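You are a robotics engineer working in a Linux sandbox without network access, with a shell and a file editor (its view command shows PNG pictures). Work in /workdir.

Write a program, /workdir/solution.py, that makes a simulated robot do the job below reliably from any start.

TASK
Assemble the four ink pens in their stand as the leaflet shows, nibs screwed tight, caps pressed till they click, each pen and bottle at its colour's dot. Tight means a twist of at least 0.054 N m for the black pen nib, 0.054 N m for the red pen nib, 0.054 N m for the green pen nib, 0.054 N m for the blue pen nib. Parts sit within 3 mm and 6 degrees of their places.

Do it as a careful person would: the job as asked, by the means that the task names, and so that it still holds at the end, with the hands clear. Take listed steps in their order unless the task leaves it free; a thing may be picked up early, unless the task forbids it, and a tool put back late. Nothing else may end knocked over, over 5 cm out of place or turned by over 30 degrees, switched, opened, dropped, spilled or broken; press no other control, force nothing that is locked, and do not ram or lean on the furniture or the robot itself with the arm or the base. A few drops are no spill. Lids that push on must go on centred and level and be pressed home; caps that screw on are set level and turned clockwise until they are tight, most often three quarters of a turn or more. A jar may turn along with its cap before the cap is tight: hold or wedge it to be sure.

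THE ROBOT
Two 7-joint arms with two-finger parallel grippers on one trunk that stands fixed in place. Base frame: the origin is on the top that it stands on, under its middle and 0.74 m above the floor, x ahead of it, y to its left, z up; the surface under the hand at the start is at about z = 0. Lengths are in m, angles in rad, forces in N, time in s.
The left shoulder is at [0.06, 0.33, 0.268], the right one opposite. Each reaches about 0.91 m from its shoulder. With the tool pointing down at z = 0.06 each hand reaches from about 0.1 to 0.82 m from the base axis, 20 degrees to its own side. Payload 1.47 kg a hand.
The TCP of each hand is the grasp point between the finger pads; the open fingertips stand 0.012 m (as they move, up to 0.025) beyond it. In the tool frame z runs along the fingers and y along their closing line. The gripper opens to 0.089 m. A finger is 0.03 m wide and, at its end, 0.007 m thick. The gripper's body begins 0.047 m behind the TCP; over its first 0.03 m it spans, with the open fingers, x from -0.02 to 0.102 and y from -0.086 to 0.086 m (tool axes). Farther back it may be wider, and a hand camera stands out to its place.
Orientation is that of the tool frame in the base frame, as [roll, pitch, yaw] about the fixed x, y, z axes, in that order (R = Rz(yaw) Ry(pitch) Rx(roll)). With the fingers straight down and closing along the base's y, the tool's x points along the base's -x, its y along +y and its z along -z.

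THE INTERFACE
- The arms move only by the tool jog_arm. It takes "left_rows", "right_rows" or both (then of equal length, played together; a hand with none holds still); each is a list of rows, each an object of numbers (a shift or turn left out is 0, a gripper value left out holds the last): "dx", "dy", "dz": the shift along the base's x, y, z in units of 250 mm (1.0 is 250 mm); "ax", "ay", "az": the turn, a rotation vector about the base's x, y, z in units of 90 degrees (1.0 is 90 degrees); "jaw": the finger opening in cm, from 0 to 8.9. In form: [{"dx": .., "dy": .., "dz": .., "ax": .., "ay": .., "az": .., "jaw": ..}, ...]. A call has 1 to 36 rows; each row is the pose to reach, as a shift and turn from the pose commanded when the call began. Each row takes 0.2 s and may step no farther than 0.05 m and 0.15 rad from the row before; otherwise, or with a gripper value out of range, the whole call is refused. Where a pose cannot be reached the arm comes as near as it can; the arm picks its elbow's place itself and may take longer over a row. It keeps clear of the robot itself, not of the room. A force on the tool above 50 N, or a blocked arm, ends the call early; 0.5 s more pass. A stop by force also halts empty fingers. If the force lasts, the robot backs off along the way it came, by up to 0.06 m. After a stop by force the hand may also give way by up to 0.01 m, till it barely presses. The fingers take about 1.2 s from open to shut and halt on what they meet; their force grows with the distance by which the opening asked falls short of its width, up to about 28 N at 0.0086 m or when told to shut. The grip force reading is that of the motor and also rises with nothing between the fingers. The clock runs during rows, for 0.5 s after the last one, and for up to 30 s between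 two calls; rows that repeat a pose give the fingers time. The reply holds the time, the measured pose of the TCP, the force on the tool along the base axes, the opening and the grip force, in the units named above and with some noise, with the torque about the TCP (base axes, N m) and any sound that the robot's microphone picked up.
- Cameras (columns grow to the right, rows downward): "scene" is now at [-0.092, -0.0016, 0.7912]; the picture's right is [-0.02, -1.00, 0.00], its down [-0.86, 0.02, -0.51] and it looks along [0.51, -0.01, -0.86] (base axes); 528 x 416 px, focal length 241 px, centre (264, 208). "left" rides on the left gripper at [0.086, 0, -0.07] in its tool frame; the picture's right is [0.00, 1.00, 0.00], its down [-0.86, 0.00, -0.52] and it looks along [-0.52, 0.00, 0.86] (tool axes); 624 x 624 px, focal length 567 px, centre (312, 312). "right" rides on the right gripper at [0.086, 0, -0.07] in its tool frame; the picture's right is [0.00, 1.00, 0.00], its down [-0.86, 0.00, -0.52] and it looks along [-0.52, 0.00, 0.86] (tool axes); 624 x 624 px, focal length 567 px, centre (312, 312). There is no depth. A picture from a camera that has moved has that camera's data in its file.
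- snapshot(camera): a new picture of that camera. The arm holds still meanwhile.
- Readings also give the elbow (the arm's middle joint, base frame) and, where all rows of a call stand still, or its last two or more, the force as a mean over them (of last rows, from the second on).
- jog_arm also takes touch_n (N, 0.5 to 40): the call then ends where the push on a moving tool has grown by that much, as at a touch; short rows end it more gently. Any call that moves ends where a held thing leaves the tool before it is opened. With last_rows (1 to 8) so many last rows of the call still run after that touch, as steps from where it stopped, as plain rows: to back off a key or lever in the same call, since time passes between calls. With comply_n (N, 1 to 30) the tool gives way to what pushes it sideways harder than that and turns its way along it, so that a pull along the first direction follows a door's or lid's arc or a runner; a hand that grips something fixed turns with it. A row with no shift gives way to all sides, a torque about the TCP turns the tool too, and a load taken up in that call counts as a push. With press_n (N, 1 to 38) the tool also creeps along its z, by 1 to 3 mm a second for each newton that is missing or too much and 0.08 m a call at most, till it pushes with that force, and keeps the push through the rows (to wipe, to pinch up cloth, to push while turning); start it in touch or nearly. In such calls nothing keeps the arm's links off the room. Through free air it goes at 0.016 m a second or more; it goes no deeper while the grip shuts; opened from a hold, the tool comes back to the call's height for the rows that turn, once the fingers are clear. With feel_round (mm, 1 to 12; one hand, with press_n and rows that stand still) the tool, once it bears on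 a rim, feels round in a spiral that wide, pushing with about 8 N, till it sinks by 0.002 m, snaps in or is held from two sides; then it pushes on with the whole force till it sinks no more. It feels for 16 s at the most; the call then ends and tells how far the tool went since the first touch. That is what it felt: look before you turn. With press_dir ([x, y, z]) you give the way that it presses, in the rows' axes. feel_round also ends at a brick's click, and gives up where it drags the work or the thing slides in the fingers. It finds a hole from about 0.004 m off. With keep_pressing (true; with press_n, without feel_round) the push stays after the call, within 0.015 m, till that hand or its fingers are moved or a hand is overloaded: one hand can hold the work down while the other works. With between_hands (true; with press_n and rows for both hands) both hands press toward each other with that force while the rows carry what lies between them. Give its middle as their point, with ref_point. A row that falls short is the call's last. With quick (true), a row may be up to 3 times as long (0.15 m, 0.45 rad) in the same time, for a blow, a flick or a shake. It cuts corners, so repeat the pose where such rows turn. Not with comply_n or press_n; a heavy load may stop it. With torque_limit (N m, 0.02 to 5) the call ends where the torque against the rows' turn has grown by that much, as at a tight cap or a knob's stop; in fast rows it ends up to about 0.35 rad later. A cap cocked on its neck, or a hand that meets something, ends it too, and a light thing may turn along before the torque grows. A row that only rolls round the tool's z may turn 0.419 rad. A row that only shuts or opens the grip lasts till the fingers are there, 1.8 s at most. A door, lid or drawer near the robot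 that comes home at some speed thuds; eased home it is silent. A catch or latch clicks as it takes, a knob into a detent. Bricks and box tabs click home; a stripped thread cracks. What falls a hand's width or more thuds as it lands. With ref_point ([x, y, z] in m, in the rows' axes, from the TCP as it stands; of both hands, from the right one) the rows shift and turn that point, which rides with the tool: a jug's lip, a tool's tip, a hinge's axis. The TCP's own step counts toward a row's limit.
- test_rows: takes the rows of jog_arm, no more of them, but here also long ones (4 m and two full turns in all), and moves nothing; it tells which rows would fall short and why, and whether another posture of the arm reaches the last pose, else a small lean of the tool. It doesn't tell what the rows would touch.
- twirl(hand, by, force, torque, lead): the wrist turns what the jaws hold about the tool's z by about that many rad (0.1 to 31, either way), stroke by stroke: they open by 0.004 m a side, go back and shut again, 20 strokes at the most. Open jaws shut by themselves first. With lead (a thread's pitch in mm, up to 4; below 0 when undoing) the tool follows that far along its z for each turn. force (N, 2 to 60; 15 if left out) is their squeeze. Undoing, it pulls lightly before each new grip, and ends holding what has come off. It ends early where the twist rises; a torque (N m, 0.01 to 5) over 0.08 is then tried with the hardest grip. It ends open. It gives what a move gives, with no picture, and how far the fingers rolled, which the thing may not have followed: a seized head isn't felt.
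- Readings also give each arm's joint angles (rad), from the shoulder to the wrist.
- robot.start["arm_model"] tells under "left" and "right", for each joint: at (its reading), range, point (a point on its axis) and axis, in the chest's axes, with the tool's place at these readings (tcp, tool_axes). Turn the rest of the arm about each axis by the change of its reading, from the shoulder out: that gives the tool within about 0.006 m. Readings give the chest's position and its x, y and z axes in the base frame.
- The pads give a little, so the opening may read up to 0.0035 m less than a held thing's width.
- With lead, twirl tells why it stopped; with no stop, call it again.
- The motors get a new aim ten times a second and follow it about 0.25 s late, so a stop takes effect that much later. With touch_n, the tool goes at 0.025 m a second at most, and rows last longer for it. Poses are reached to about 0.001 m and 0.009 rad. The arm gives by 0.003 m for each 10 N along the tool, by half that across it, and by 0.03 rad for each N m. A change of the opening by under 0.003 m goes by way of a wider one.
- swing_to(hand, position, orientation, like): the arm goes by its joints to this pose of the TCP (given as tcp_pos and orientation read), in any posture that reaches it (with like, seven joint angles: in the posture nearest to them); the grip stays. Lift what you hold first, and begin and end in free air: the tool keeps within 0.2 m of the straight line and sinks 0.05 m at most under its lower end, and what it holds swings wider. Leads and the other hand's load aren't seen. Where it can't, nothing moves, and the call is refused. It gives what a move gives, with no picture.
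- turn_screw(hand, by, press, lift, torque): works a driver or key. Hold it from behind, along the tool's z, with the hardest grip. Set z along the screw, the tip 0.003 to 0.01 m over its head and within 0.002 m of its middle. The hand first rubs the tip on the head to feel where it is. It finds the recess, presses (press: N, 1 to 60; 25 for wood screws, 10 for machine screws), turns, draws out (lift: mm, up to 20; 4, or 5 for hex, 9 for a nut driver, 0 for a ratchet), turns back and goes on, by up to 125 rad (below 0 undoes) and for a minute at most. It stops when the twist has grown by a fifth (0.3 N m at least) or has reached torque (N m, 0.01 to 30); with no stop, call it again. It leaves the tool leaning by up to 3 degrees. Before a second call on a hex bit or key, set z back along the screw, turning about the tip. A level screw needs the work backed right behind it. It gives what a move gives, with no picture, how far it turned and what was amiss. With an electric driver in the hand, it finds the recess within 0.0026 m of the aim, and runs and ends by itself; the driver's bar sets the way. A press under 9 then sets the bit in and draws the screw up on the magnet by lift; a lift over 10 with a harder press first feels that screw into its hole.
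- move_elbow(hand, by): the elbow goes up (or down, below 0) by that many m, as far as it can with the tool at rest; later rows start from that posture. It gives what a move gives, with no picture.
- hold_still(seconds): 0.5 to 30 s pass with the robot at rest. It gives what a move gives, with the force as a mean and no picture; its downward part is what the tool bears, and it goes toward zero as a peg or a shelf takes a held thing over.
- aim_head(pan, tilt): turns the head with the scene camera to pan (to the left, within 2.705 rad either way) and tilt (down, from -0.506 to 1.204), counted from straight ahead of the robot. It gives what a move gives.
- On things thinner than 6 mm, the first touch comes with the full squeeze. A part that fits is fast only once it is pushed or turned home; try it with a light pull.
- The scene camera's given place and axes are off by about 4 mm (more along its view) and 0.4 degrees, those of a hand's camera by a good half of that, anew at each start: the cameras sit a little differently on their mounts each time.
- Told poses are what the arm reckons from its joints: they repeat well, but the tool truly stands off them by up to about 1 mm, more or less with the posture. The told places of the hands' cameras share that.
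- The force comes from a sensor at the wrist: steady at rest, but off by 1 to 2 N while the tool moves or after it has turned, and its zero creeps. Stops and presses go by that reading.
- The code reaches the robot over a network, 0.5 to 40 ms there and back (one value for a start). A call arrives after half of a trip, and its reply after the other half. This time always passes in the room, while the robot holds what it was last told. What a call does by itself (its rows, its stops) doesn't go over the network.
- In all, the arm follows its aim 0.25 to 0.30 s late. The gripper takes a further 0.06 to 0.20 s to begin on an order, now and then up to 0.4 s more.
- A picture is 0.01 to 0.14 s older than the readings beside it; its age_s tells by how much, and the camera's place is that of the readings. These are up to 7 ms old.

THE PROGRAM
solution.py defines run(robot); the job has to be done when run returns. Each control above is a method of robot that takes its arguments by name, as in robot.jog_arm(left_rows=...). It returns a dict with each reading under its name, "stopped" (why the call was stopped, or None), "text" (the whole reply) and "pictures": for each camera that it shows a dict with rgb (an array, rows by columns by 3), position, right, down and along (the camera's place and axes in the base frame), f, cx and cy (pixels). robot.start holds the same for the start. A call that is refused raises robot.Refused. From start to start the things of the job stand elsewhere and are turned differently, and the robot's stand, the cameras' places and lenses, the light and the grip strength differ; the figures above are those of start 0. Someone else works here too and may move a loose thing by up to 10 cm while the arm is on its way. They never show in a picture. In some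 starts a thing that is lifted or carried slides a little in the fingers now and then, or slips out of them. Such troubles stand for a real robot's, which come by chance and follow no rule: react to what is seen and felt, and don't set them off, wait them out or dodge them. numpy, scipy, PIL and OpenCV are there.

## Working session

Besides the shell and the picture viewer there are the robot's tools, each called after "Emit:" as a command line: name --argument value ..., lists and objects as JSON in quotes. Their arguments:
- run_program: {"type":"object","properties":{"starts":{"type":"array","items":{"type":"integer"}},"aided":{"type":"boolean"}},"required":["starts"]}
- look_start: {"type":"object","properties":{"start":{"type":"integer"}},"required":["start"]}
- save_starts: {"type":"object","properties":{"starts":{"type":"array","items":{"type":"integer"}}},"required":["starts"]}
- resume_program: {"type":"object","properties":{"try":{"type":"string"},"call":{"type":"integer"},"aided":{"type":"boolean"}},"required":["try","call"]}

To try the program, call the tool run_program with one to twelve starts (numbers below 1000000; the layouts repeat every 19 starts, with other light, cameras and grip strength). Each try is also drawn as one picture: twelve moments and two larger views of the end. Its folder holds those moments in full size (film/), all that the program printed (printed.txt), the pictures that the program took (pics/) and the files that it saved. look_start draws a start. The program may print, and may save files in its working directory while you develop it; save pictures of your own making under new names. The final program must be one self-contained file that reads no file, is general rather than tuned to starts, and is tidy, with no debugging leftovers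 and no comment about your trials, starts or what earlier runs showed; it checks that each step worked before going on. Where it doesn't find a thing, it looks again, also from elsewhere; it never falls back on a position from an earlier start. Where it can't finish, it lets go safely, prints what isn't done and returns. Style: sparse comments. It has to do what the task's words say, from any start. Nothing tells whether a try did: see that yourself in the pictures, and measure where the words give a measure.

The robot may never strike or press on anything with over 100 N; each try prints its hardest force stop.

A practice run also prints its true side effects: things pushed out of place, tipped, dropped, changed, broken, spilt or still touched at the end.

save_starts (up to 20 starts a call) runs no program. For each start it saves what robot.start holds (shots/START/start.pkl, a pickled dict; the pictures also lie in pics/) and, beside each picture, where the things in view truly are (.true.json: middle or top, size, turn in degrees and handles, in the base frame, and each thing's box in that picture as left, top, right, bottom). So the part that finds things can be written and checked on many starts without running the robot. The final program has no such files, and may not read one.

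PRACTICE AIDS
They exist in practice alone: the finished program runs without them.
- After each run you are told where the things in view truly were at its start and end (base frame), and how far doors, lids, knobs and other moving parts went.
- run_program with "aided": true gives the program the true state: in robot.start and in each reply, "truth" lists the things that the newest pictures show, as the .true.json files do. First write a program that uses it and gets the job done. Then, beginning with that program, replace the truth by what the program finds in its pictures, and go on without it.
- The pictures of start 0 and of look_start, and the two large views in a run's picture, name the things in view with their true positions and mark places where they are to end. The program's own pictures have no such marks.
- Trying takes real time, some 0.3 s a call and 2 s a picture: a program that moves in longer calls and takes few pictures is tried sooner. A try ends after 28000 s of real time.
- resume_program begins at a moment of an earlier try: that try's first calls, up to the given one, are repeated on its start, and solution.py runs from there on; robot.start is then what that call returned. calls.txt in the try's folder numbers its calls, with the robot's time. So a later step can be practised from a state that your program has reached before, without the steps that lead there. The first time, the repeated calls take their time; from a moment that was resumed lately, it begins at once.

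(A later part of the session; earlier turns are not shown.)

```bash
cd /workdir && ls dev dev/src && wc -l dev/src/* && cat dev/build.sh
```

```text
dev:
base0.py
build.sh
c1.py
cal0.npy
ed.py
lg.sh
lib.py
mos.py
old_70_job_v1.txt
src
t1.py
t10.py
t11.py
t12.py
t13.py
t14.py
t2.py
t3.py
t4.py
t5.py
t6.py
t7.py
t8.py
t9.py
tab.py
v0.py
v1.py
v2.py
v3.py
v4.py
v5.py
vis0.py
x_base.py
x_collect.py
x_drop0.py
x_force.py
x_log.py
x_phys1.py
x_phys2.py
x_reach.py

dev/src:
00_head.py
10_shapes.py
20_picture.py
30_find.py
35_parts.py
40_arm.py
50_plan.py
55_scene.py
60_hands.py
70_job.py
  115 dev/src/00_head.py
  156 dev/src/10_shapes.py
  180 dev/src/20_picture.py
   85 dev/src/30_find.py
  176 dev/src/35_parts.py
  209 dev/src/40_arm.py
  190 dev/src/50_plan.py
  205 dev/src/55_scene.py
  150 dev/src/60_hands.py
  439 dev/src/70_job.py
 1905 total
#!/bin/bash
# build.sh [extra files...] : concatenates src and extras into solution.py
cd /workdir; cat dev/src/[0-9]*.py "$@" > solution.py; python3 -m py_compile solution.py && rm -rf __pycache__
```

```bash
cd /workdir && cat dev/src/00_head.py dev/src/10_shapes.py dev/src/20_picture.py
```

```text
"""Assemble four ink pens and stow two bottles in their stand, in the leaflet's order."""
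import contextlib
import itertools
from dataclasses import dataclass, replace

import cv2
import numpy as np
from scipy.ndimage import gaussian_filter1d, maximum_filter1d
from scipy.spatial import cKDTree
from scipy.spatial.transform import Rotation

MM = 0.001
PI = np.pi
UP = np.array([0.0, 0.0, 1.0])
DOWN = np.diag([-1.0, 1.0, -1.0])
INKS = ("black", "red", "green", "blue")
FILLINGS = ("sepia", "white")

STAND_TOP = 28 * MM
PEN_HOLES = np.array([78, 26, -26, -78]) * MM
WELLS = np.array([136, -136]) * MM
DOT_ROW = -30 * MM
RACK_TOP = 26 * MM
RACK_FLOOR = 6 * MM
BOARD_TOP = 12 * MM
HOLDER_TOPS = {"rack": RACK_TOP, "board": BOARD_TOP}
HOLDER_HALF = np.array([50, 100]) * MM
HOLDER_GRID = np.array([(x, y, 0) for x in (-26, 26) for y in (-78, -26, 26, 78)]) * MM

PAD_HALF = 15.5 * MM
PAD_MIDDLE = np.array([0.0, 0.0, 0.015])
CAMERA_AT = np.array([0.086, 0.0, -0.07])
CAMERA_LEAN = 0.5436
HEAD_POST = np.array([-0.1, 0.0, 0.0])


# ---------------------------------------------------------------- geometry

def unit(v):
    return v / np.maximum(np.linalg.norm(v, axis=-1, keepdims=True), 1e-12)


def norm(v):
    return float(np.linalg.norm(v))


def turn(vector):
    return cv2.Rodrigues(np.asarray(vector, float))[0]


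def turn_vector(matrix):
    return Rotation.from_matrix(matrix).as_rotvec()


def yawed(angle):
    return turn(UP * angle)


def heading(angle):
    return np.array([np.cos(angle), np.sin(angle), 0.0])


def bearing(v):
    return float(np.arctan2(v[1], v[0]))


def wrap(angle, period=2 * PI):
    return (angle + period / 2) % period - period / 2


def swing(a, b):
    """The shortest rotation vector that takes direction a to direction b."""
    axis = np.cross(a, b)
    return unit(axis) * np.arctan2(norm(axis), a @ b)


def circle(radius, z=0.0, count=48):
    angles = np.arange(count) * 2 * PI / count
    return np.stack([radius * np.cos(angles), radius * np.sin(angles), np.full(count, z)], 1)


@dataclass(frozen=True, eq=False)
class Pose:
    p: np.ndarray
    R: np.ndarray

    def __matmul__(self, other):
        return Pose(self.p + self.R @ other.p, self.R @ other.R)

    def __call__(self, points):
        return np.asarray(points, float) @ self.R.T + self.p

    def inverse(self):
        return Pose(-self.R.T @ self.p, self.R.T)

    def shifted(self, by):
        return Pose(self.p + by, self.R)

    def turned(self, vector, about):
        R = turn(vector)
        return Pose(about + R @ (self.p - about), R @ self.R)

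    @property
    def axis(self):
        return self.R[:, 2]

    @property
    def yaw(self):
        return bearing(self.R[:, 0])


def level(x, y, z, yaw=0.0):
    return Pose(np.array([x, y, z], float), yawed(yaw))


# ---------------------------------------------------------------- shapes

class Shape:
    """A part as a stack of convex pieces: (paint, [(height, radius), ...], corners), in mm."""

    def __init__(self, width, *pieces):
        self.width = width * MM
        self.paints = [paint for paint, _, _ in pieces]
        self.corners = [np.vstack([circle(r * MM, z * MM, n) for z, r in rings]) for _, rings, n in pieces]
        self.spans = [(rings[0][0] * MM, rings[-1][0] * MM) for _, rings, _ in pieces]
        self.profile = np.array([ring for _, rings, _ in pieces if len(rings) > 1 for ring in rings]) * MM
        self.length, self.radius = self.profile.max(0)
        self.patches = {paint: np.array(rings) * MM for paint, rings, _ in pieces if rings[-1][0] - rings[0][0] > 4}

    def hulls(self, picture, pose):
        """Each piece's paint and outline (on the part and in the picture), the nearest first."""
        eye = pose.inverse()(picture.pose.p)[2]
        order = np.argsort([max(low - eye, eye - high) for low, high in self.spans])
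        found = []
        for i in order:
            pixels = picture.project(pose(self.corners[i]))
            ring = cv2.convexHull(pixels.astype(np.float32), returnPoints=False)[:, 0]
            found.append((self.paints[i], self.corners[i][ring], pixels[ring]))
        return found

    def edges(self, picture, pose):
        """Points of the part on its visible edges, with their outward normals in the picture."""
        points, normals, nearer = [], [], []
        for _, corners, pixels in self.hulls(picture, pose):
            sides = np.roll(pixels, -1, 0) - pixels
            lengths = np.linalg.norm(sides, axis=1)
            outward = unit(sides)[:, ::-1] * [1, -1]
            ends = np.cumsum(lengths)
            count = int(np.clip(ends[-1] / 4, 6, 90))
            along = (np.arange(count) + 0.5) * ends[-1] / count
            side = np.searchsorted(ends, along)
            share = (1 - (ends[side] - along) / np.maximum(lengths[side], 1e-9))[:, None]
            spots = corners[side] * (1 - share) + np.roll(corners, -1, 0)[side] * share
            at = picture.project(pose(spots))
            shown = np.ones(count, bool)
            for other, out in nearer:
                shown &= ((at[:, None] - other) * out).sum(-1).max(1) > 0.4
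            nearer.append((pixels, outward))
            points.append(spots[shown])
            normals.append(outward[side][shown])
        return np.vstack(points), np.vstack(normals)


class FlatShape:
    """Edges drawn on a plane, given as closed polygons."""

    def __init__(self, polygons, spacing):
        points, tangents = [], []
        for polygon in polygons:
            for a, b in zip(polygon, np.roll(polygon, -1, 0)):
                count = int(np.clip(round(norm(b - a) / spacing), 1, 24))
                for share in np.arange(1, count + 1) / (count + 1):
                    points.append(a + share * (b - a))
                    tangents.append(unit(b - a))
        self.points, self.tangents = np.array(points), np.array(tangents)

    def edges(self, picture, pose):
        step = picture.project(pose(self.points + 1e-4 * self.tangents)) - picture.project(pose(self.points))
        return self.points, unit(step)[:, ::-1] * [1, -1]


def rectangle(x0, x1, y0, y1):
    return np.array([[x0, y0, 0], [x1, y0, 0], [x1, y1, 0], [x0, y1, 0]], float)


SHAPES = {
    "barrel": Shape(17, ("ink", [(0, 8.1), (2, 9.81), (80, 9.81)], 6), ("ink", [(80.01, 9.81)], 6),
                    ("metal", [(80.02, 5.4), (84, 5.4)], 32), ("bore", [(84.01, 4.65)], 32)),
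    "cartridge": Shape(8.5, ("ink", [(0, 2.7), (3.7, 4.35), (64, 4.35)], 24),
                       ("white", [(64, 4.35), (74.2, 4.35), (76, 3.3)], 24), ("white", [(76.01, 3.3)], 24)),
    "nib": Shape(15, ("ink", [(0, 7.45), (21.8, 7.45), (32, 3.5)], 32), ("metal", [(32, 3.5), (37, 1.6)], 16),
                 ("metal", [(37.01, 1.6)], 16), ("tip", [(37.02, 0.5), (41.7, 0.5)], 8)),
    "cap": Shape(19.6, ("ink", [(0, 9.8), (1.5, 9.8)], 32), ("metal", [(1.5, 9.9), (6.5, 9.9)], 32),
                 ("ink", [(6.5, 9.8), (47, 9.8), (48, 9.2)], 32)),
    "bottle": Shape(34, ("ink", [(0, 15), (2, 17), (42, 17), (50, 10)], 40),
                    ("black", [(50, 11), (63, 11), (64, 10.4)], 32)),
}

STAND_OUTLINE = rectangle(-42, 30, -168, 168) * MM
STAND_HOLES = ([circle(10.39 * MM, 0, 6) + [0, y, 0] for y in PEN_HOLES]
               + [circle(17.85 * MM, 0, 32) + [0, y, 0] for y in WELLS])
STAND_DOTS = [circle(8.0 * MM, 0.45 * MM, 20) + [DOT_ROW, y, 0] for y in PEN_HOLES]
STAND_MARKS = [circle(11 * MM, 0, 12), circle(9 * MM, 0, 12) + [DOT_ROW, 0, 0],
               circle(9 * MM, -42 * MM, 12)[:, ::-1] - UP * STAND_TOP / 2]
STAND = FlatShape([STAND_OUTLINE] + STAND_HOLES + STAND_DOTS, 3.4 * MM)
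HOLDER_OUTLINE = rectangle(-HOLDER_HALF[0], HOLDER_HALF[0], -HOLDER_HALF[1], HOLDER_HALF[1])
HOLDER = FlatShape([HOLDER_OUTLINE], 5 * MM)
LEAFLET_PRINT = np.array([(139 * s, y, 265 * s) for s in np.linspace(0.07, 1, 8) for y in range(-210, 211, 30)]) * MM
OUTLINES = {"stand": STAND_OUTLINE, "rack": HOLDER_OUTLINE, "board": HOLDER_OUTLINE}


@dataclass(frozen=True, eq=False)
class Part:
    """A part whose pose has its origin at the foot and its z along the part."""
    kind: str
    colour: str
    pose: Pose

    @property
    def shape(self):
        return SHAPES[self.kind]

    @property
    def key(self):
        return self.kind, self.colour

    @property
    def upright(self):
        return self.pose.axis[2] > 0.95

    @property
    def middle(self):
        return self.at(self.shape.length / 2)

    @property
    def top(self):
        return max(float(self.pose(corners)[:, 2].max()) for corners in self.shape.corners)

    def at(self, height):
        return self.pose.p + self.pose.axis * height

    def placed(self, pose):
        return replace(self, pose=pose)


def fingertip(opening):
    """How far the fingertips stand beyond the TCP."""
    return float(np.interp(opening / MM, [0, 12, 25, 40, 60, 75, 89], [23.7, 24.5, 24.5, 23.5, 20.5, 17, 12])) * MM


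def finger_boxes(opening):
    """Boxes round both fingers and their links, as (low, high) corners in the tool's frame."""
    half, tip = opening / 2 / MM, fingertip(opening) / MM
    one = [((-15.7, half, tip - 41), (15.7, half + 7, tip)),
           ((-9, half + 7, tip - 41), (9, half + 14, tip - 5)),
           ((-15, half + 2, -48), (15, half + 19, tip - 39)),
           ((-8, half + 19, -48), (8, half + 34, tip - 47)),
           ((-8, half + 34, -80), (8, min(half + 50, 86), tip - 57))]
    other = [((a[0], -b[1], a[2]), (b[0], -a[1], b[2])) for a, b in one]
    return np.array(one + other) * MM


BODY_BOXES = np.array([((-27, -51, -85), (27, 51, -46)), ((-38, -51, -170), (38, 51, -85)),
                       ((68, -16, -99), (104, 16, -63)), ((30, -8, -126), (80, 8, -84)),
                       ((-57, -19, -120), (-28, 19, -77))]) * MM


def box_corners(box):
    return np.array(list(itertools.product(*np.transpose(box))))


# ---------------------------------------------------------------- pictures

def ramp(value, zero, one):
    return np.clip((value - zero) / (one - zero), 0, 1)


def fill(canvas, pixels, value):
    cv2.fillConvexPoly(canvas, np.round(np.clip(pixels, -9000, 9000) * 16).astype(np.int32), value, shift=4)


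def sample(image, pixels, outside=0.0):
    pixels = np.asarray(pixels, np.float32)
    flat = pixels.reshape(-1, pixels.shape[-2], 2)
    values = cv2.remap(image, flat, None, cv2.INTER_LINEAR, borderMode=cv2.BORDER_CONSTANT,
                       borderValue=(outside,) * 3)
    return values.reshape(pixels.shape[:-1] + image.shape[2:])


def paint_maps(image, clear):
    """How much each pixel of a white-balanced image looks like each paint, from 0 to 1."""
    warm = clear & (image[..., 0] > 1.1 * image[..., 2])
    r, g, b = np.moveaxis(np.log(image / np.median(np.append(image[warm, 0], 120)) + 0.05), -1, 0)
    light = np.maximum(np.maximum(r, g), b)
    # Shade is reddish here, so warmth is taken net of brightness.
    magenta, warmth = r + b - 2 * g, r - b + 0.5 * light
    maps = {"red": ramp(magenta, 0.25, 0.45) * ramp(warmth, 0.55, 0.85),
            "green": ramp(magenta + 0.12 * warmth, -0.12, -0.3),
            "blue": ramp(b - r + 0.4 * magenta, 0.15, 0.35) * ramp(b - g, 0.12, 0.25)}
    plain = 1 - np.maximum.reduce(list(maps.values()))
    maps["black"] = plain * ramp(light + 0.7 * warmth, -0.25, -0.55)
    maps["sepia"] = plain * ramp(warmth, 0.4, 0.6) * ramp(magenta, 0.0, 0.08) * ramp(light, -0.15, -0.35)
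    maps["wood"] = plain * ramp(warmth, 0.38, 0.5) * ramp(magenta, 0.16, 0.08) * ramp(r - b, 0.35, 0.5)
    maps["white"] = plain * ramp(r - b + 0.3 * np.minimum(light, 0), 0.15, 0.08) * ramp(light, -0.45, -0.2)
    maps["dark"] = np.minimum(maps["black"] + maps["sepia"], 1)
    return {name: value.astype(np.float32) for name, value in maps.items()}


class Picture:
    """A camera's picture with its pose (x right, y down, z along the view)."""

    def __init__(self, data, arm=None):
        axes = np.array([data["right"], data["down"], data["along"]], float).T
        self.told = Pose(np.array(data["position"], float), Rotation.from_matrix(axes).as_matrix())
        self.focal = data["f"]
        self.centre = np.array([data["cx"], data["cy"]]) - 0.5
        self.image = cv2.GaussianBlur(np.asarray(data["rgb"], np.float32), (0, 0), 0.8)
        self.pose = self.told
        self.white = np.ones(3)
        self.clear = np.ones(self.image.shape[:2], np.float32)
        self.paints = None
        if arm:
            self.side, self.tool, self.opening = arm.side, arm.told, arm.opening
            self.correct(arm)

    def correct(self, arm):
        """Applies the arm's calibration and masks its fingers."""
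        self.pose = (self.told @ arm.mount).shifted(arm.offset)
        self.white, self.paints = arm.white, None
        self.clear[:] = 1
        tool = self.tool.shifted(arm.offset)
        for box in finger_boxes(self.opening):
            pixels = self.project(tool(box_corners(box))).astype(np.float32)
            fill(self.clear, cv2.convexHull(pixels)[:, 0], 0)
        margin = 9 if arm.calibrated else 41
        self.clear = cv2.erode(self.clear, np.ones((margin, margin), np.uint8))

    def project(self, points):
        seen = (np.asarray(points) - self.pose.p) @ self.pose.R
        return self.centre + self.focal * seen[..., :2] / np.maximum(seen[..., 2:], 0.01)

    def on_plane(self, pixels, z):
        flat = (np.asarray(pixels, float) - self.centre) / self.focal
        rays = np.concatenate([flat, np.ones(flat.shape[:-1] + (1,))], -1) @ self.pose.R.T
        return self.pose.p + rays * (z - self.pose.p[2]) / np.minimum(rays[..., 2:], -0.02)

    def shows(self, points):
        return sample(self.clear, self.project(np.atleast_2d(points))) > 0.99

    def scale(self, point):
        """Pixels to the metre at this point."""
        return self.focal / max((point - self.pose.p) @ self.pose.axis, 0.01)

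    def paint(self, name):
        if self.paints is None:
            self.paints = paint_maps(self.image / self.white.astype(np.float32), self.clear > 0)
        return self.paints[name]


def edge_profiles(picture, pixels, normals, reach):
    """The edge strength along each normal, in half pixels from -reach to reach."""
    steps = np.arange(-reach - 1, reach + 1.01, 0.5)
    across = pixels[:, None] + steps[:, None] * normals[:, None]
    sideways = normals[:, None, ::-1] * [1, -1]
    colours = sum(sample(picture.image, across + k * sideways) for k in (-1.2, 0, 1.2)) / 3
    slope = np.linalg.norm(colours[:, 4:] - colours[:, :-4], axis=-1)
    brightness = gaussian_filter1d(colours.mean(-1), 24, axis=1)[:, 2:-2]
    clear = sample(picture.clear, across) > 0.99
    return slope / (brightness + 30) * (clear[:, 4:] & clear[:, :-4])


def nearest_peaks(profiles, reach, expected, spread):
    """For each profile the place (pixels) and the weight of the likeliest edge near the expected one."""
    a, b, c = profiles[:, :-2], profiles[:, 1:-1], profiles[:, 2:]
    places = np.arange(1, profiles.shape[1] - 1) / 2 - reach + 0.25 * (a - c) / np.minimum(a - 2 * b + c, -1e-6)
    weights = ramp(b, 0.03, 0.16) * ((b >= a) & (b > c) & (a > 0) & (c > 0))
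    weights *= b / np.maximum(maximum_filter1d(b, 13, axis=1), 1e-6)
    best = (weights * np.exp(-0.5 * np.minimum(((places - expected[:, None]) / spread) ** 2, 50))).argmax(1)
    rows = np.arange(len(best))
    return np.where(weights[rows, best] > 0, places[rows, best], expected), weights[rows, best]


def fit_edges(shape, pictures, place, spread, reaches=(14, 5, 3), hide=(), above=-1.0, noise=1.5):
    """Fits place(x, picture), a pose of the shape, to the pictures' edges.

    x starts at zero and is expected within `spread`. Returns x and the share of the edges that was found.
    """
    spread = np.asarray(spread, float)
    x = np.zeros(len(spread))
    random = np.random.default_rng(0)
    support = 0.0
    for reach in reaches:
        slopes, profiles = [], []
        for picture in pictures:
            pose = place(x * spread, picture)
            points, normals = shape.edges(picture, pose)
            spots = pose(points)
            shown = picture.shows(spots) & ~hidden(picture, spots, hide) & (spots[:, 2] > above)
            if shown.sum() < 6:
                continue
            points, normals = points[shown], normals[shown]
            pixels = picture.project(pose(points))
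            moved = [picture.project(place((x + step) * spread, picture)(points)) for step in 1e-3 * np.eye(len(x))]
            slopes.append(((np.array(moved) - pixels) * normals).sum(-1).T / 1e-3)
            profiles.append(edge_profiles(picture, pixels, normals, reach))
        if not slopes:
            return x * spread, 0.0
        slopes, profiles = np.vstack(slopes), np.vstack(profiles)
        step = coarse_step(slopes, profiles, reach, x, random) if reach > 6 else np.zeros(len(x))
        for width in (2.0, 1.5, 1.0, 0.7, 0.7):
            found, weights = nearest_peaks(profiles, reach, slopes @ step, 1.5 * width)
            trust = weights / (1 + ((found - slopes @ step) / width) ** 2) ** 2 / noise ** 2
            weighted = slopes.T * trust
            step = np.linalg.solve(weighted @ slopes + np.eye(len(x)), weighted @ found - x)
        x = x + step
        support = float(np.mean(ramp(weights, 0, 0.4) * (np.abs(found - slopes @ step) < 1.5)))
    return x * spread, support


def coarse_step(slopes, profiles, reach, x, random):
    """A random search, narrowing by rounds, for the step that puts most edge points on edges."""
    strength = ramp(profiles, 0.03, 0.25) * profiles / np.maximum(maximum_filter1d(profiles, 13, axis=1), 1e-6)
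    rows = np.arange(len(slopes))
    sizes, ways = np.linalg.eigh(slopes.T @ slopes / len(slopes))
    steps = np.zeros((1, len(x)))
    for scatter, blur in ((reach / 2, reach / 3), (reach / 4, reach / 5), (reach / 8, 2.0), (0.7, 1.2)):
        smooth = np.pad(gaussian_filter1d(strength, blur, axis=1), ((0, 0), (1, 1)))
        widths = np.minimum(scatter / np.sqrt(len(x) * np.maximum(sizes, 1e-9)), 2.4 * scatter / reach)
        tries = steps[random.integers(len(steps), size=150 * len(x))]
        steps = np.vstack([steps, tries + random.normal(size=tries.shape) * widths @ ways.T])
        columns = np.clip(np.round(2 * (steps @ slopes.T + reach)) + 1, 0, smooth.shape[1] - 1).astype(int)
        merit = smooth[rows, columns].mean(1) - 0.003 * ((steps + x) ** 2).sum(1)
        steps = steps[np.argsort(-merit)[:12]]
    return steps[0]


def hidden(picture, points, parts):
    """Which points lie behind one of these parts."""
    behind = np.zeros(len(points), bool)
    rays = points - picture.pose.p
    ranges = np.linalg.norm(rays, axis=1)
    for part in parts:
        heights = np.linspace(0.08, 0.92, 9) * part.shape.length
        radii = np.interp(heights, *part.shape.profile.T) + 1.5 * MM
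        centres = part.pose.p + np.outer(heights, part.pose.axis) - picture.pose.p
        along = unit(rays) @ centres.T
        aside = (centres ** 2).sum(1) - along ** 2
        behind |= ((aside < radii ** 2) & (along < ranges[:, None])).any(1)
    return behind
```

```bash
cd /workdir && cat dev/src/30_find.py dev/src/35_parts.py
```

```text
# ---------------------------------------------------------------- finding things

CELL = 2 * MM
TABLE_CELLS = np.stack(np.meshgrid(np.arange(-0.05, 0.8, CELL), np.arange(-0.8, 0.8, CELL), [0.0],
                                   indexing="ij"), -1)[:, :, 0]


def top_view(pictures, values, z):
    """The pictures' values as they lie on the plane at height z, and where any picture shows it."""
    total, count = 0, 0
    for picture, value in zip(pictures, values):
        pixels = picture.project(TABLE_CELLS + z * UP)
        shown = sample(picture.clear, pixels) > 0.99
        total, count = total + sample(value, pixels) * shown, count + shown
    return (total / np.maximum(count, 1)).astype(np.float32), count > 0


def best_match(view, shown, layers, yaws, z):
    """Where a pattern of (polygon, weight) layers correlates best with a top view."""
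    left, top, width, height = cv2.boundingRect(shown.astype(np.uint8))
    view = (view * shown)[top:top + height, left:left + width]
    half = int(max(np.linalg.norm(polygon, axis=1).max() for polygon, _ in layers) / CELL) + 2
    best = (0.0, None)
    for yaw in yaws if view.size else ():
        pattern = np.zeros((2 * half + 1, 2 * half + 1), np.float32)
        for polygon, weight in layers:
            fill(pattern, (polygon @ yawed(yaw).T)[:, 1::-1] / CELL + half, weight)
        scores = cv2.filter2D(view, -1, pattern / pattern[pattern > 0].sum(), borderType=cv2.BORDER_CONSTANT)
        _, score, _, (column, row) = cv2.minMaxLoc(scores)
        if score > best[0]:
            best = (score, level(*TABLE_CELLS[top + row, left + column, :2], z, yaw))
    return best


def nudged(pose, x):
    """The pose shifted by x[:3] and turned by x[3] about the vertical."""
    return pose.turned(UP * x[3], pose.p).shifted(x[:3])


def find_stand(picture):
    pale = np.log(picture.image.min(-1) + 10)
    view, shown = top_view([picture], [pale], STAND_TOP)
    view = np.clip(view - np.median(pale[picture.clear > 0]), -0.25, 0.45) - 0.1
    layers = ([(rectangle(-52, 40, -178, 178) * MM, -1.5), (STAND_OUTLINE, 1)]
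              + [(spot, -2) for spot in STAND_HOLES + STAND_DOTS])
    _, guess = best_match(view, shown, layers, np.radians(np.arange(-180, 180, 3)), STAND_TOP)
    if guess is None:
        return None
    x, support = fit_edges(STAND, [picture], lambda x, _: nudged(guess, x), [0.004, 0.004, 0.004, 0.03], (10, 4, 3))
    return nudged(guess, x) if support > 0.7 and picture.shows(guess(STAND.points)).mean() > 0.5 else None


def calibrate(pictures, stand):
    """The error of a hand camera's mount and the stand's pose, from views of the stand."""
    def mount(x):
        return Pose(x[4:7], turn(x[7:10]))

    def place(x, picture):
        return picture.pose @ (picture.told @ mount(x)).inverse() @ nudged(stand, x)

    spread = [0.004, 0.004, 0.001, 0.01] + [0.002] * 3 + [0.004] * 3
    x, support = fit_edges(STAND, pictures, place, spread, (24, 12, 5, 3), noise=5)
    return mount(x), nudged(stand, x), support


def white_balance(pictures, stand):
    spots = stand([[x, y, 0] for x in (-0.03, -0.01, 0.015) for y in (-0.104, -0.052, 0, 0.052, 0.104)])
    colours = np.vstack([sample(p.image, p.project(spots))[p.shows(spots)] for p in pictures])
    return np.median(colours / colours.mean(1, keepdims=True), 0)


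def read_dots(pictures, stand):
    """Where along the stand each colour's pen or bottle belongs."""
    def share(paint, y):
        spots = stand(circle(4 * MM, 0, 8) + [DOT_ROW, y, 0])
        return np.mean(np.concatenate([[0]] + [sample(p.paint(paint), p.project(spots))[p.shows(spots)] for p in pictures]))

    places = {}
    for colours, ys in ((INKS, PEN_HOLES), (FILLINGS, WELLS)):
        shares = {pair: share(*pair) for pair in itertools.product(colours, ys)}
        order = max(itertools.permutations(ys), key=lambda order: sum(shares[pair] for pair in zip(colours, order)))
        places.update(zip(colours, order))
    return places


def find_holders(pictures):
    """The wooden rack and peg board, as far as the pictures show them; their heights tell them apart."""
    found = {}
    woods = [picture.paint("wood") for picture in pictures]
    layers = [(rectangle(-62, 62, -112, 112) * MM, -1.5), (HOLDER_OUTLINE, 1)]
    view, shown = top_view(pictures, woods, BOARD_TOP)
    while len(found) < 2 and (view > 0.5).sum() * CELL ** 2 > 0.006:
        near = cv2.dilate(cv2.erode((view > 0.5).astype(np.uint8), np.ones((9, 9))), np.ones((41, 41))) > 0
        score, guess = best_match(view, shown & near, layers, np.radians(np.arange(0, 180, 3)), BOARD_TOP)
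        if score < 0.35:
            break
        fits = []
        for name, top in HOLDER_TOPS.items():
            start = level(*guess.p[:2], top, guess.yaw)
            x, support = fit_edges(HOLDER, pictures, lambda x, _: nudged(start, x), [0.008, 0.008, 0.0005, 0.04],
                                   (24, 10, 4, 3))
            fits.append((support, name, nudged(start, x)))
        support, name, pose = max(fits, key=lambda fit: fit[0])
        corners = np.any([picture.shows(pose(HOLDER_OUTLINE)) for picture in pictures], 0)
        if support > 0.45 and corners.sum() >= 2:
            found.setdefault(name, pose)
        fill(view, (guess(1.2 * HOLDER_OUTLINE) - TABLE_CELLS[0, 0])[:, 1::-1] / CELL, 0)
    return found


def climb(merit, starts, spread, rounds=5, count=60):
    """A random search round the best of the starts, narrowing by rounds. Returns the best row and its merit."""
    random = np.random.default_rng(0)
    rows = np.atleast_2d(starts)
    for round_ in range(rounds + 1):
        merits = merit(rows)
        rows = rows[np.argsort(-merits)[:5]]
        if round_ < rounds:
            tries = rows[random.integers(len(rows), size=count)]
            rows = np.vstack([rows, tries + random.normal(size=tries.shape) * spread * 0.65 ** round_])
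    return rows[0], float(merits.max())


def find_leaflet(pictures):
    shares, ys = np.array([0.04, 0.2, 0.45, 0.7, 0.95]), np.linspace(-0.2, 0.2, 9)
    inside = np.array([(0.139 * s, y, 0.265 * s) for s in shares for y in ys])
    outside = np.array([(-0.012, y, 0) for y in ys] + [(0.139 * s, y, 0.265 * s) for s in shares for y in (-0.222, 0.222)])

    def merit(rows):
        frames = Rotation.from_rotvec(rows[:, 2:] * UP).as_matrix()
        total = 0
        for points, sign in ((inside, 1), (outside, -1)):
            spots = points @ frames.transpose(0, 2, 1) + (rows * [1, 1, 0])[:, None]
            for picture, white in zip(pictures, whites):
                total = total + sign * sample(white, picture.project(spots)).sum(1)
        return total

    whites = [(cv2.morphologyEx(p.paint("white"), cv2.MORPH_CLOSE, np.ones((15, 15))) - 0.6) * p.clear for p in pictures]
    grid = itertools.product(np.arange(0.3, 0.7, 0.02), np.arange(-0.4, 0.4, 0.04), np.arange(-0.8, 0.81, 0.1))
    (x, y, yaw), score = climb(merit, list(grid), [0.012, 0.03, 0.06], 7, 100)
    return level(x, y, 0, yaw) if score > 12 else None


def probes(rings, feet, axes, eye):
    """For many poses of a round piece: points inside and just outside its outline, and how fully it faces the eye."""
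    sight = unit(feet + axes * rings[:, 0].mean() - eye)
    side = unit(np.cross(axes, sight))
    along = np.cross(sight, side)
    sin, cos = (axes * along).sum(1)[:, None], np.abs((axes * sight).sum(1))[:, None]

    def points(heights, aside, ahead):
        return (feet[:, None] + heights[..., None] * axes[:, None]
                + aside[..., None] * side[:, None] + ahead[..., None] * along[:, None])

    heights = np.linspace(rings[0, 0] + 1.5 * MM, rings[-1, 0] - 1.5 * MM, 6)
    radii = np.interp(heights, *rings.T)
    ends = np.repeat([-0.6, 0, 0, 0, 0, 0.6] * radii, 3)
    inside = points(np.repeat(heights, 3), np.outer(radii, [-0.6, 0, 0.6]).ravel(), ends * cos)
    angles = np.radians([-60, -25, 25, 60, 120, 155, 205, 240])
    reach = np.hypot(np.sin(angles), cos * np.cos(angles))
    height, radius = np.moveaxis(rings[(np.stack([sin * np.cos(angles), reach], -1) @ rings.T).argmax(-1)], -1, 0)
    margin = 2.5 * MM
    beyond = points(height, (radius / reach + margin) * np.sin(angles), (radius * cos ** 2 / reach + margin) * np.cos(angles))
    beside = points(np.repeat(heights[1:-1], 2), np.tile([-1, 1], 4) * (rings[:, 1].max() + margin), 0 * cos)
    return inside, np.concatenate([beyond, beside], 1), ramp(sin[:, 0], 0.05, 0.55)


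class Evidence:
    """The paints in some pictures, less the pixels that known things account for."""

    def __init__(self, pictures):
        self.pictures = pictures
        self.free = [picture.clear.copy() for picture in pictures]

    def cover(self, points):
        for picture, free in zip(self.pictures, self.free):
            ahead = points[(points - picture.pose.p) @ picture.pose.axis > 0.03]
            if len(ahead) > 2:
                fill(free, cv2.convexHull(picture.project(ahead).astype(np.float32))[:, 0], 0)

    def cover_shade(self, footprint):
        """Covers the dark seam under those sides of a block that face the camera."""
        for picture, free in zip(self.pictures, self.free):
            for a, b in zip(footprint, np.roll(footprint, -1, 0)):
                outward = np.cross(unit(b - a), UP)
                seam = np.array([end + by for end in (a, b) for by in (4 * MM * outward, 7 * MM * UP)])
                if (picture.pose.p - a) @ outward > -0.02 and ((seam - picture.pose.p) @ picture.pose.axis).min() > 0.03:
                    fill(free, cv2.convexHull(picture.project(seam).astype(np.float32))[:, 0], 0)

    def account_for(self, part):
        for corners in part.shape.corners:
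            self.cover(part.pose(corners + MM * unit(corners - corners.mean(0))))

    def likeness(self, telltales, feet, axes):
        """For many poses at once, how well the paints fill their outlines and stop there, and in how many views."""
        score, views = 0, 0
        for rings, paint, share in telltales:
            total, weight = np.zeros((2, len(feet)))
            for picture, free in zip(self.pictures, self.free):
                if not (np.abs(picture.project(feet) - picture.centre) < 1.5 * picture.centre).all(1).any():
                    continue
                inside, outside, trust = probes(rings, feet, axes, picture.pose.p)
                values = []
                for pixels in (picture.project(inside), picture.project(outside)):
                    seen = sample(free, pixels)
                    values.append((sample(picture.paint(paint), pixels) * seen).sum(1) / (seen.sum(1) + 1e-6))
                    trust = trust * ramp(seen.mean(1), 0.15, 0.9)
                total, weight = total + (values[0] - values[1]) * trust, weight + trust
            score, views = score + share * total / (weight + 0.15), views + share * weight
        return score, views

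    def blobs(self, paint):
        for picture, free in zip(self.pictures, self.free):
            mask = (cv2.blur(picture.paint(paint) * free, (5, 5)) > 0.55).astype(np.uint8)
            _, _, stats, centres = cv2.connectedComponentsWithStats(cv2.morphologyEx(mask, cv2.MORPH_OPEN, np.ones((5, 5))))
            for area, centre in zip(stats[1:, cv2.CC_STAT_AREA], centres[1:]):
                spot = picture.on_plane(centre, 0.02)
                around = picture.project(spot + np.vstack([circle(0.04, 0, 24), circle(0.06, 0, 24)]))
                off_table = sample(picture.paint("dark") * free, around).sum() > 0.4 * sample(free, around).sum()
                if 5 * MM < np.sqrt(area) / picture.scale(spot) < 60 * MM and not off_table:
                    yield picture, centre


def telltales(kind, colour, sunk=0.0):
    """The pieces by which a part is known: their rings, their paint and their share in the verdict."""
    patches = SHAPES[kind].patches
    if kind == "bottle":
        return [(patches["black"], "black", 1.0)]
    rings = patches["ink"]
    if sunk:
        rings = np.vstack([[sunk, np.interp(sunk, *rings.T)], rings[rings[:, 0] > sunk]])
    if kind == "cartridge":
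        return [(rings, "dark" if colour == "black" else colour, 0.65), (patches["white"], "white", 0.35)]
    return [(rings, colour, 1.0)]


def directions(bearings, tilts):
    return np.stack([np.cos(bearings) * np.sin(tilts), np.sin(bearings) * np.sin(tilts), np.cos(tilts)], -1)


def resting_pose(middle, height, bearing_, tilt):
    """The pose whose point at this height is at the middle; a lying barrel has a flat side down."""
    R = yawed(bearing_) @ turn([0, tilt, 0]) @ yawed(PI / 2)
    return Pose(middle - height * R[:, 2], R)


def lookalikes(part, pictures):
    """What else the part's telltale paint leaves open: a bottle's filling, or which way round a part lies."""
    if part.kind == "bottle":
        return [replace(part, colour=filling_of(part, pictures))]
    middle = part.at(part.shape.patches["ink"][[0, -1], 0].mean())
    pivots = [part.pose.R[:, 0]] + [UP] * bool(0.1 < abs(part.pose.axis[2]) < 0.4)
    return [part] + [part.placed(part.pose.turned(PI * pivot, middle)) for pivot in pivots]


def filling_of(bottle, pictures):
    body = bottle.pose(np.vstack([circle(r * MM, z * MM, 12) for r, z in ((15, 44), (15, 38), (15, 5))]))
    brown = np.concatenate([sample(p.paint("sepia"), p.project(body))[p.shows(body)] for p in pictures])
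    return "sepia" if brown.sum() > 0.12 * len(brown) else "white"
```

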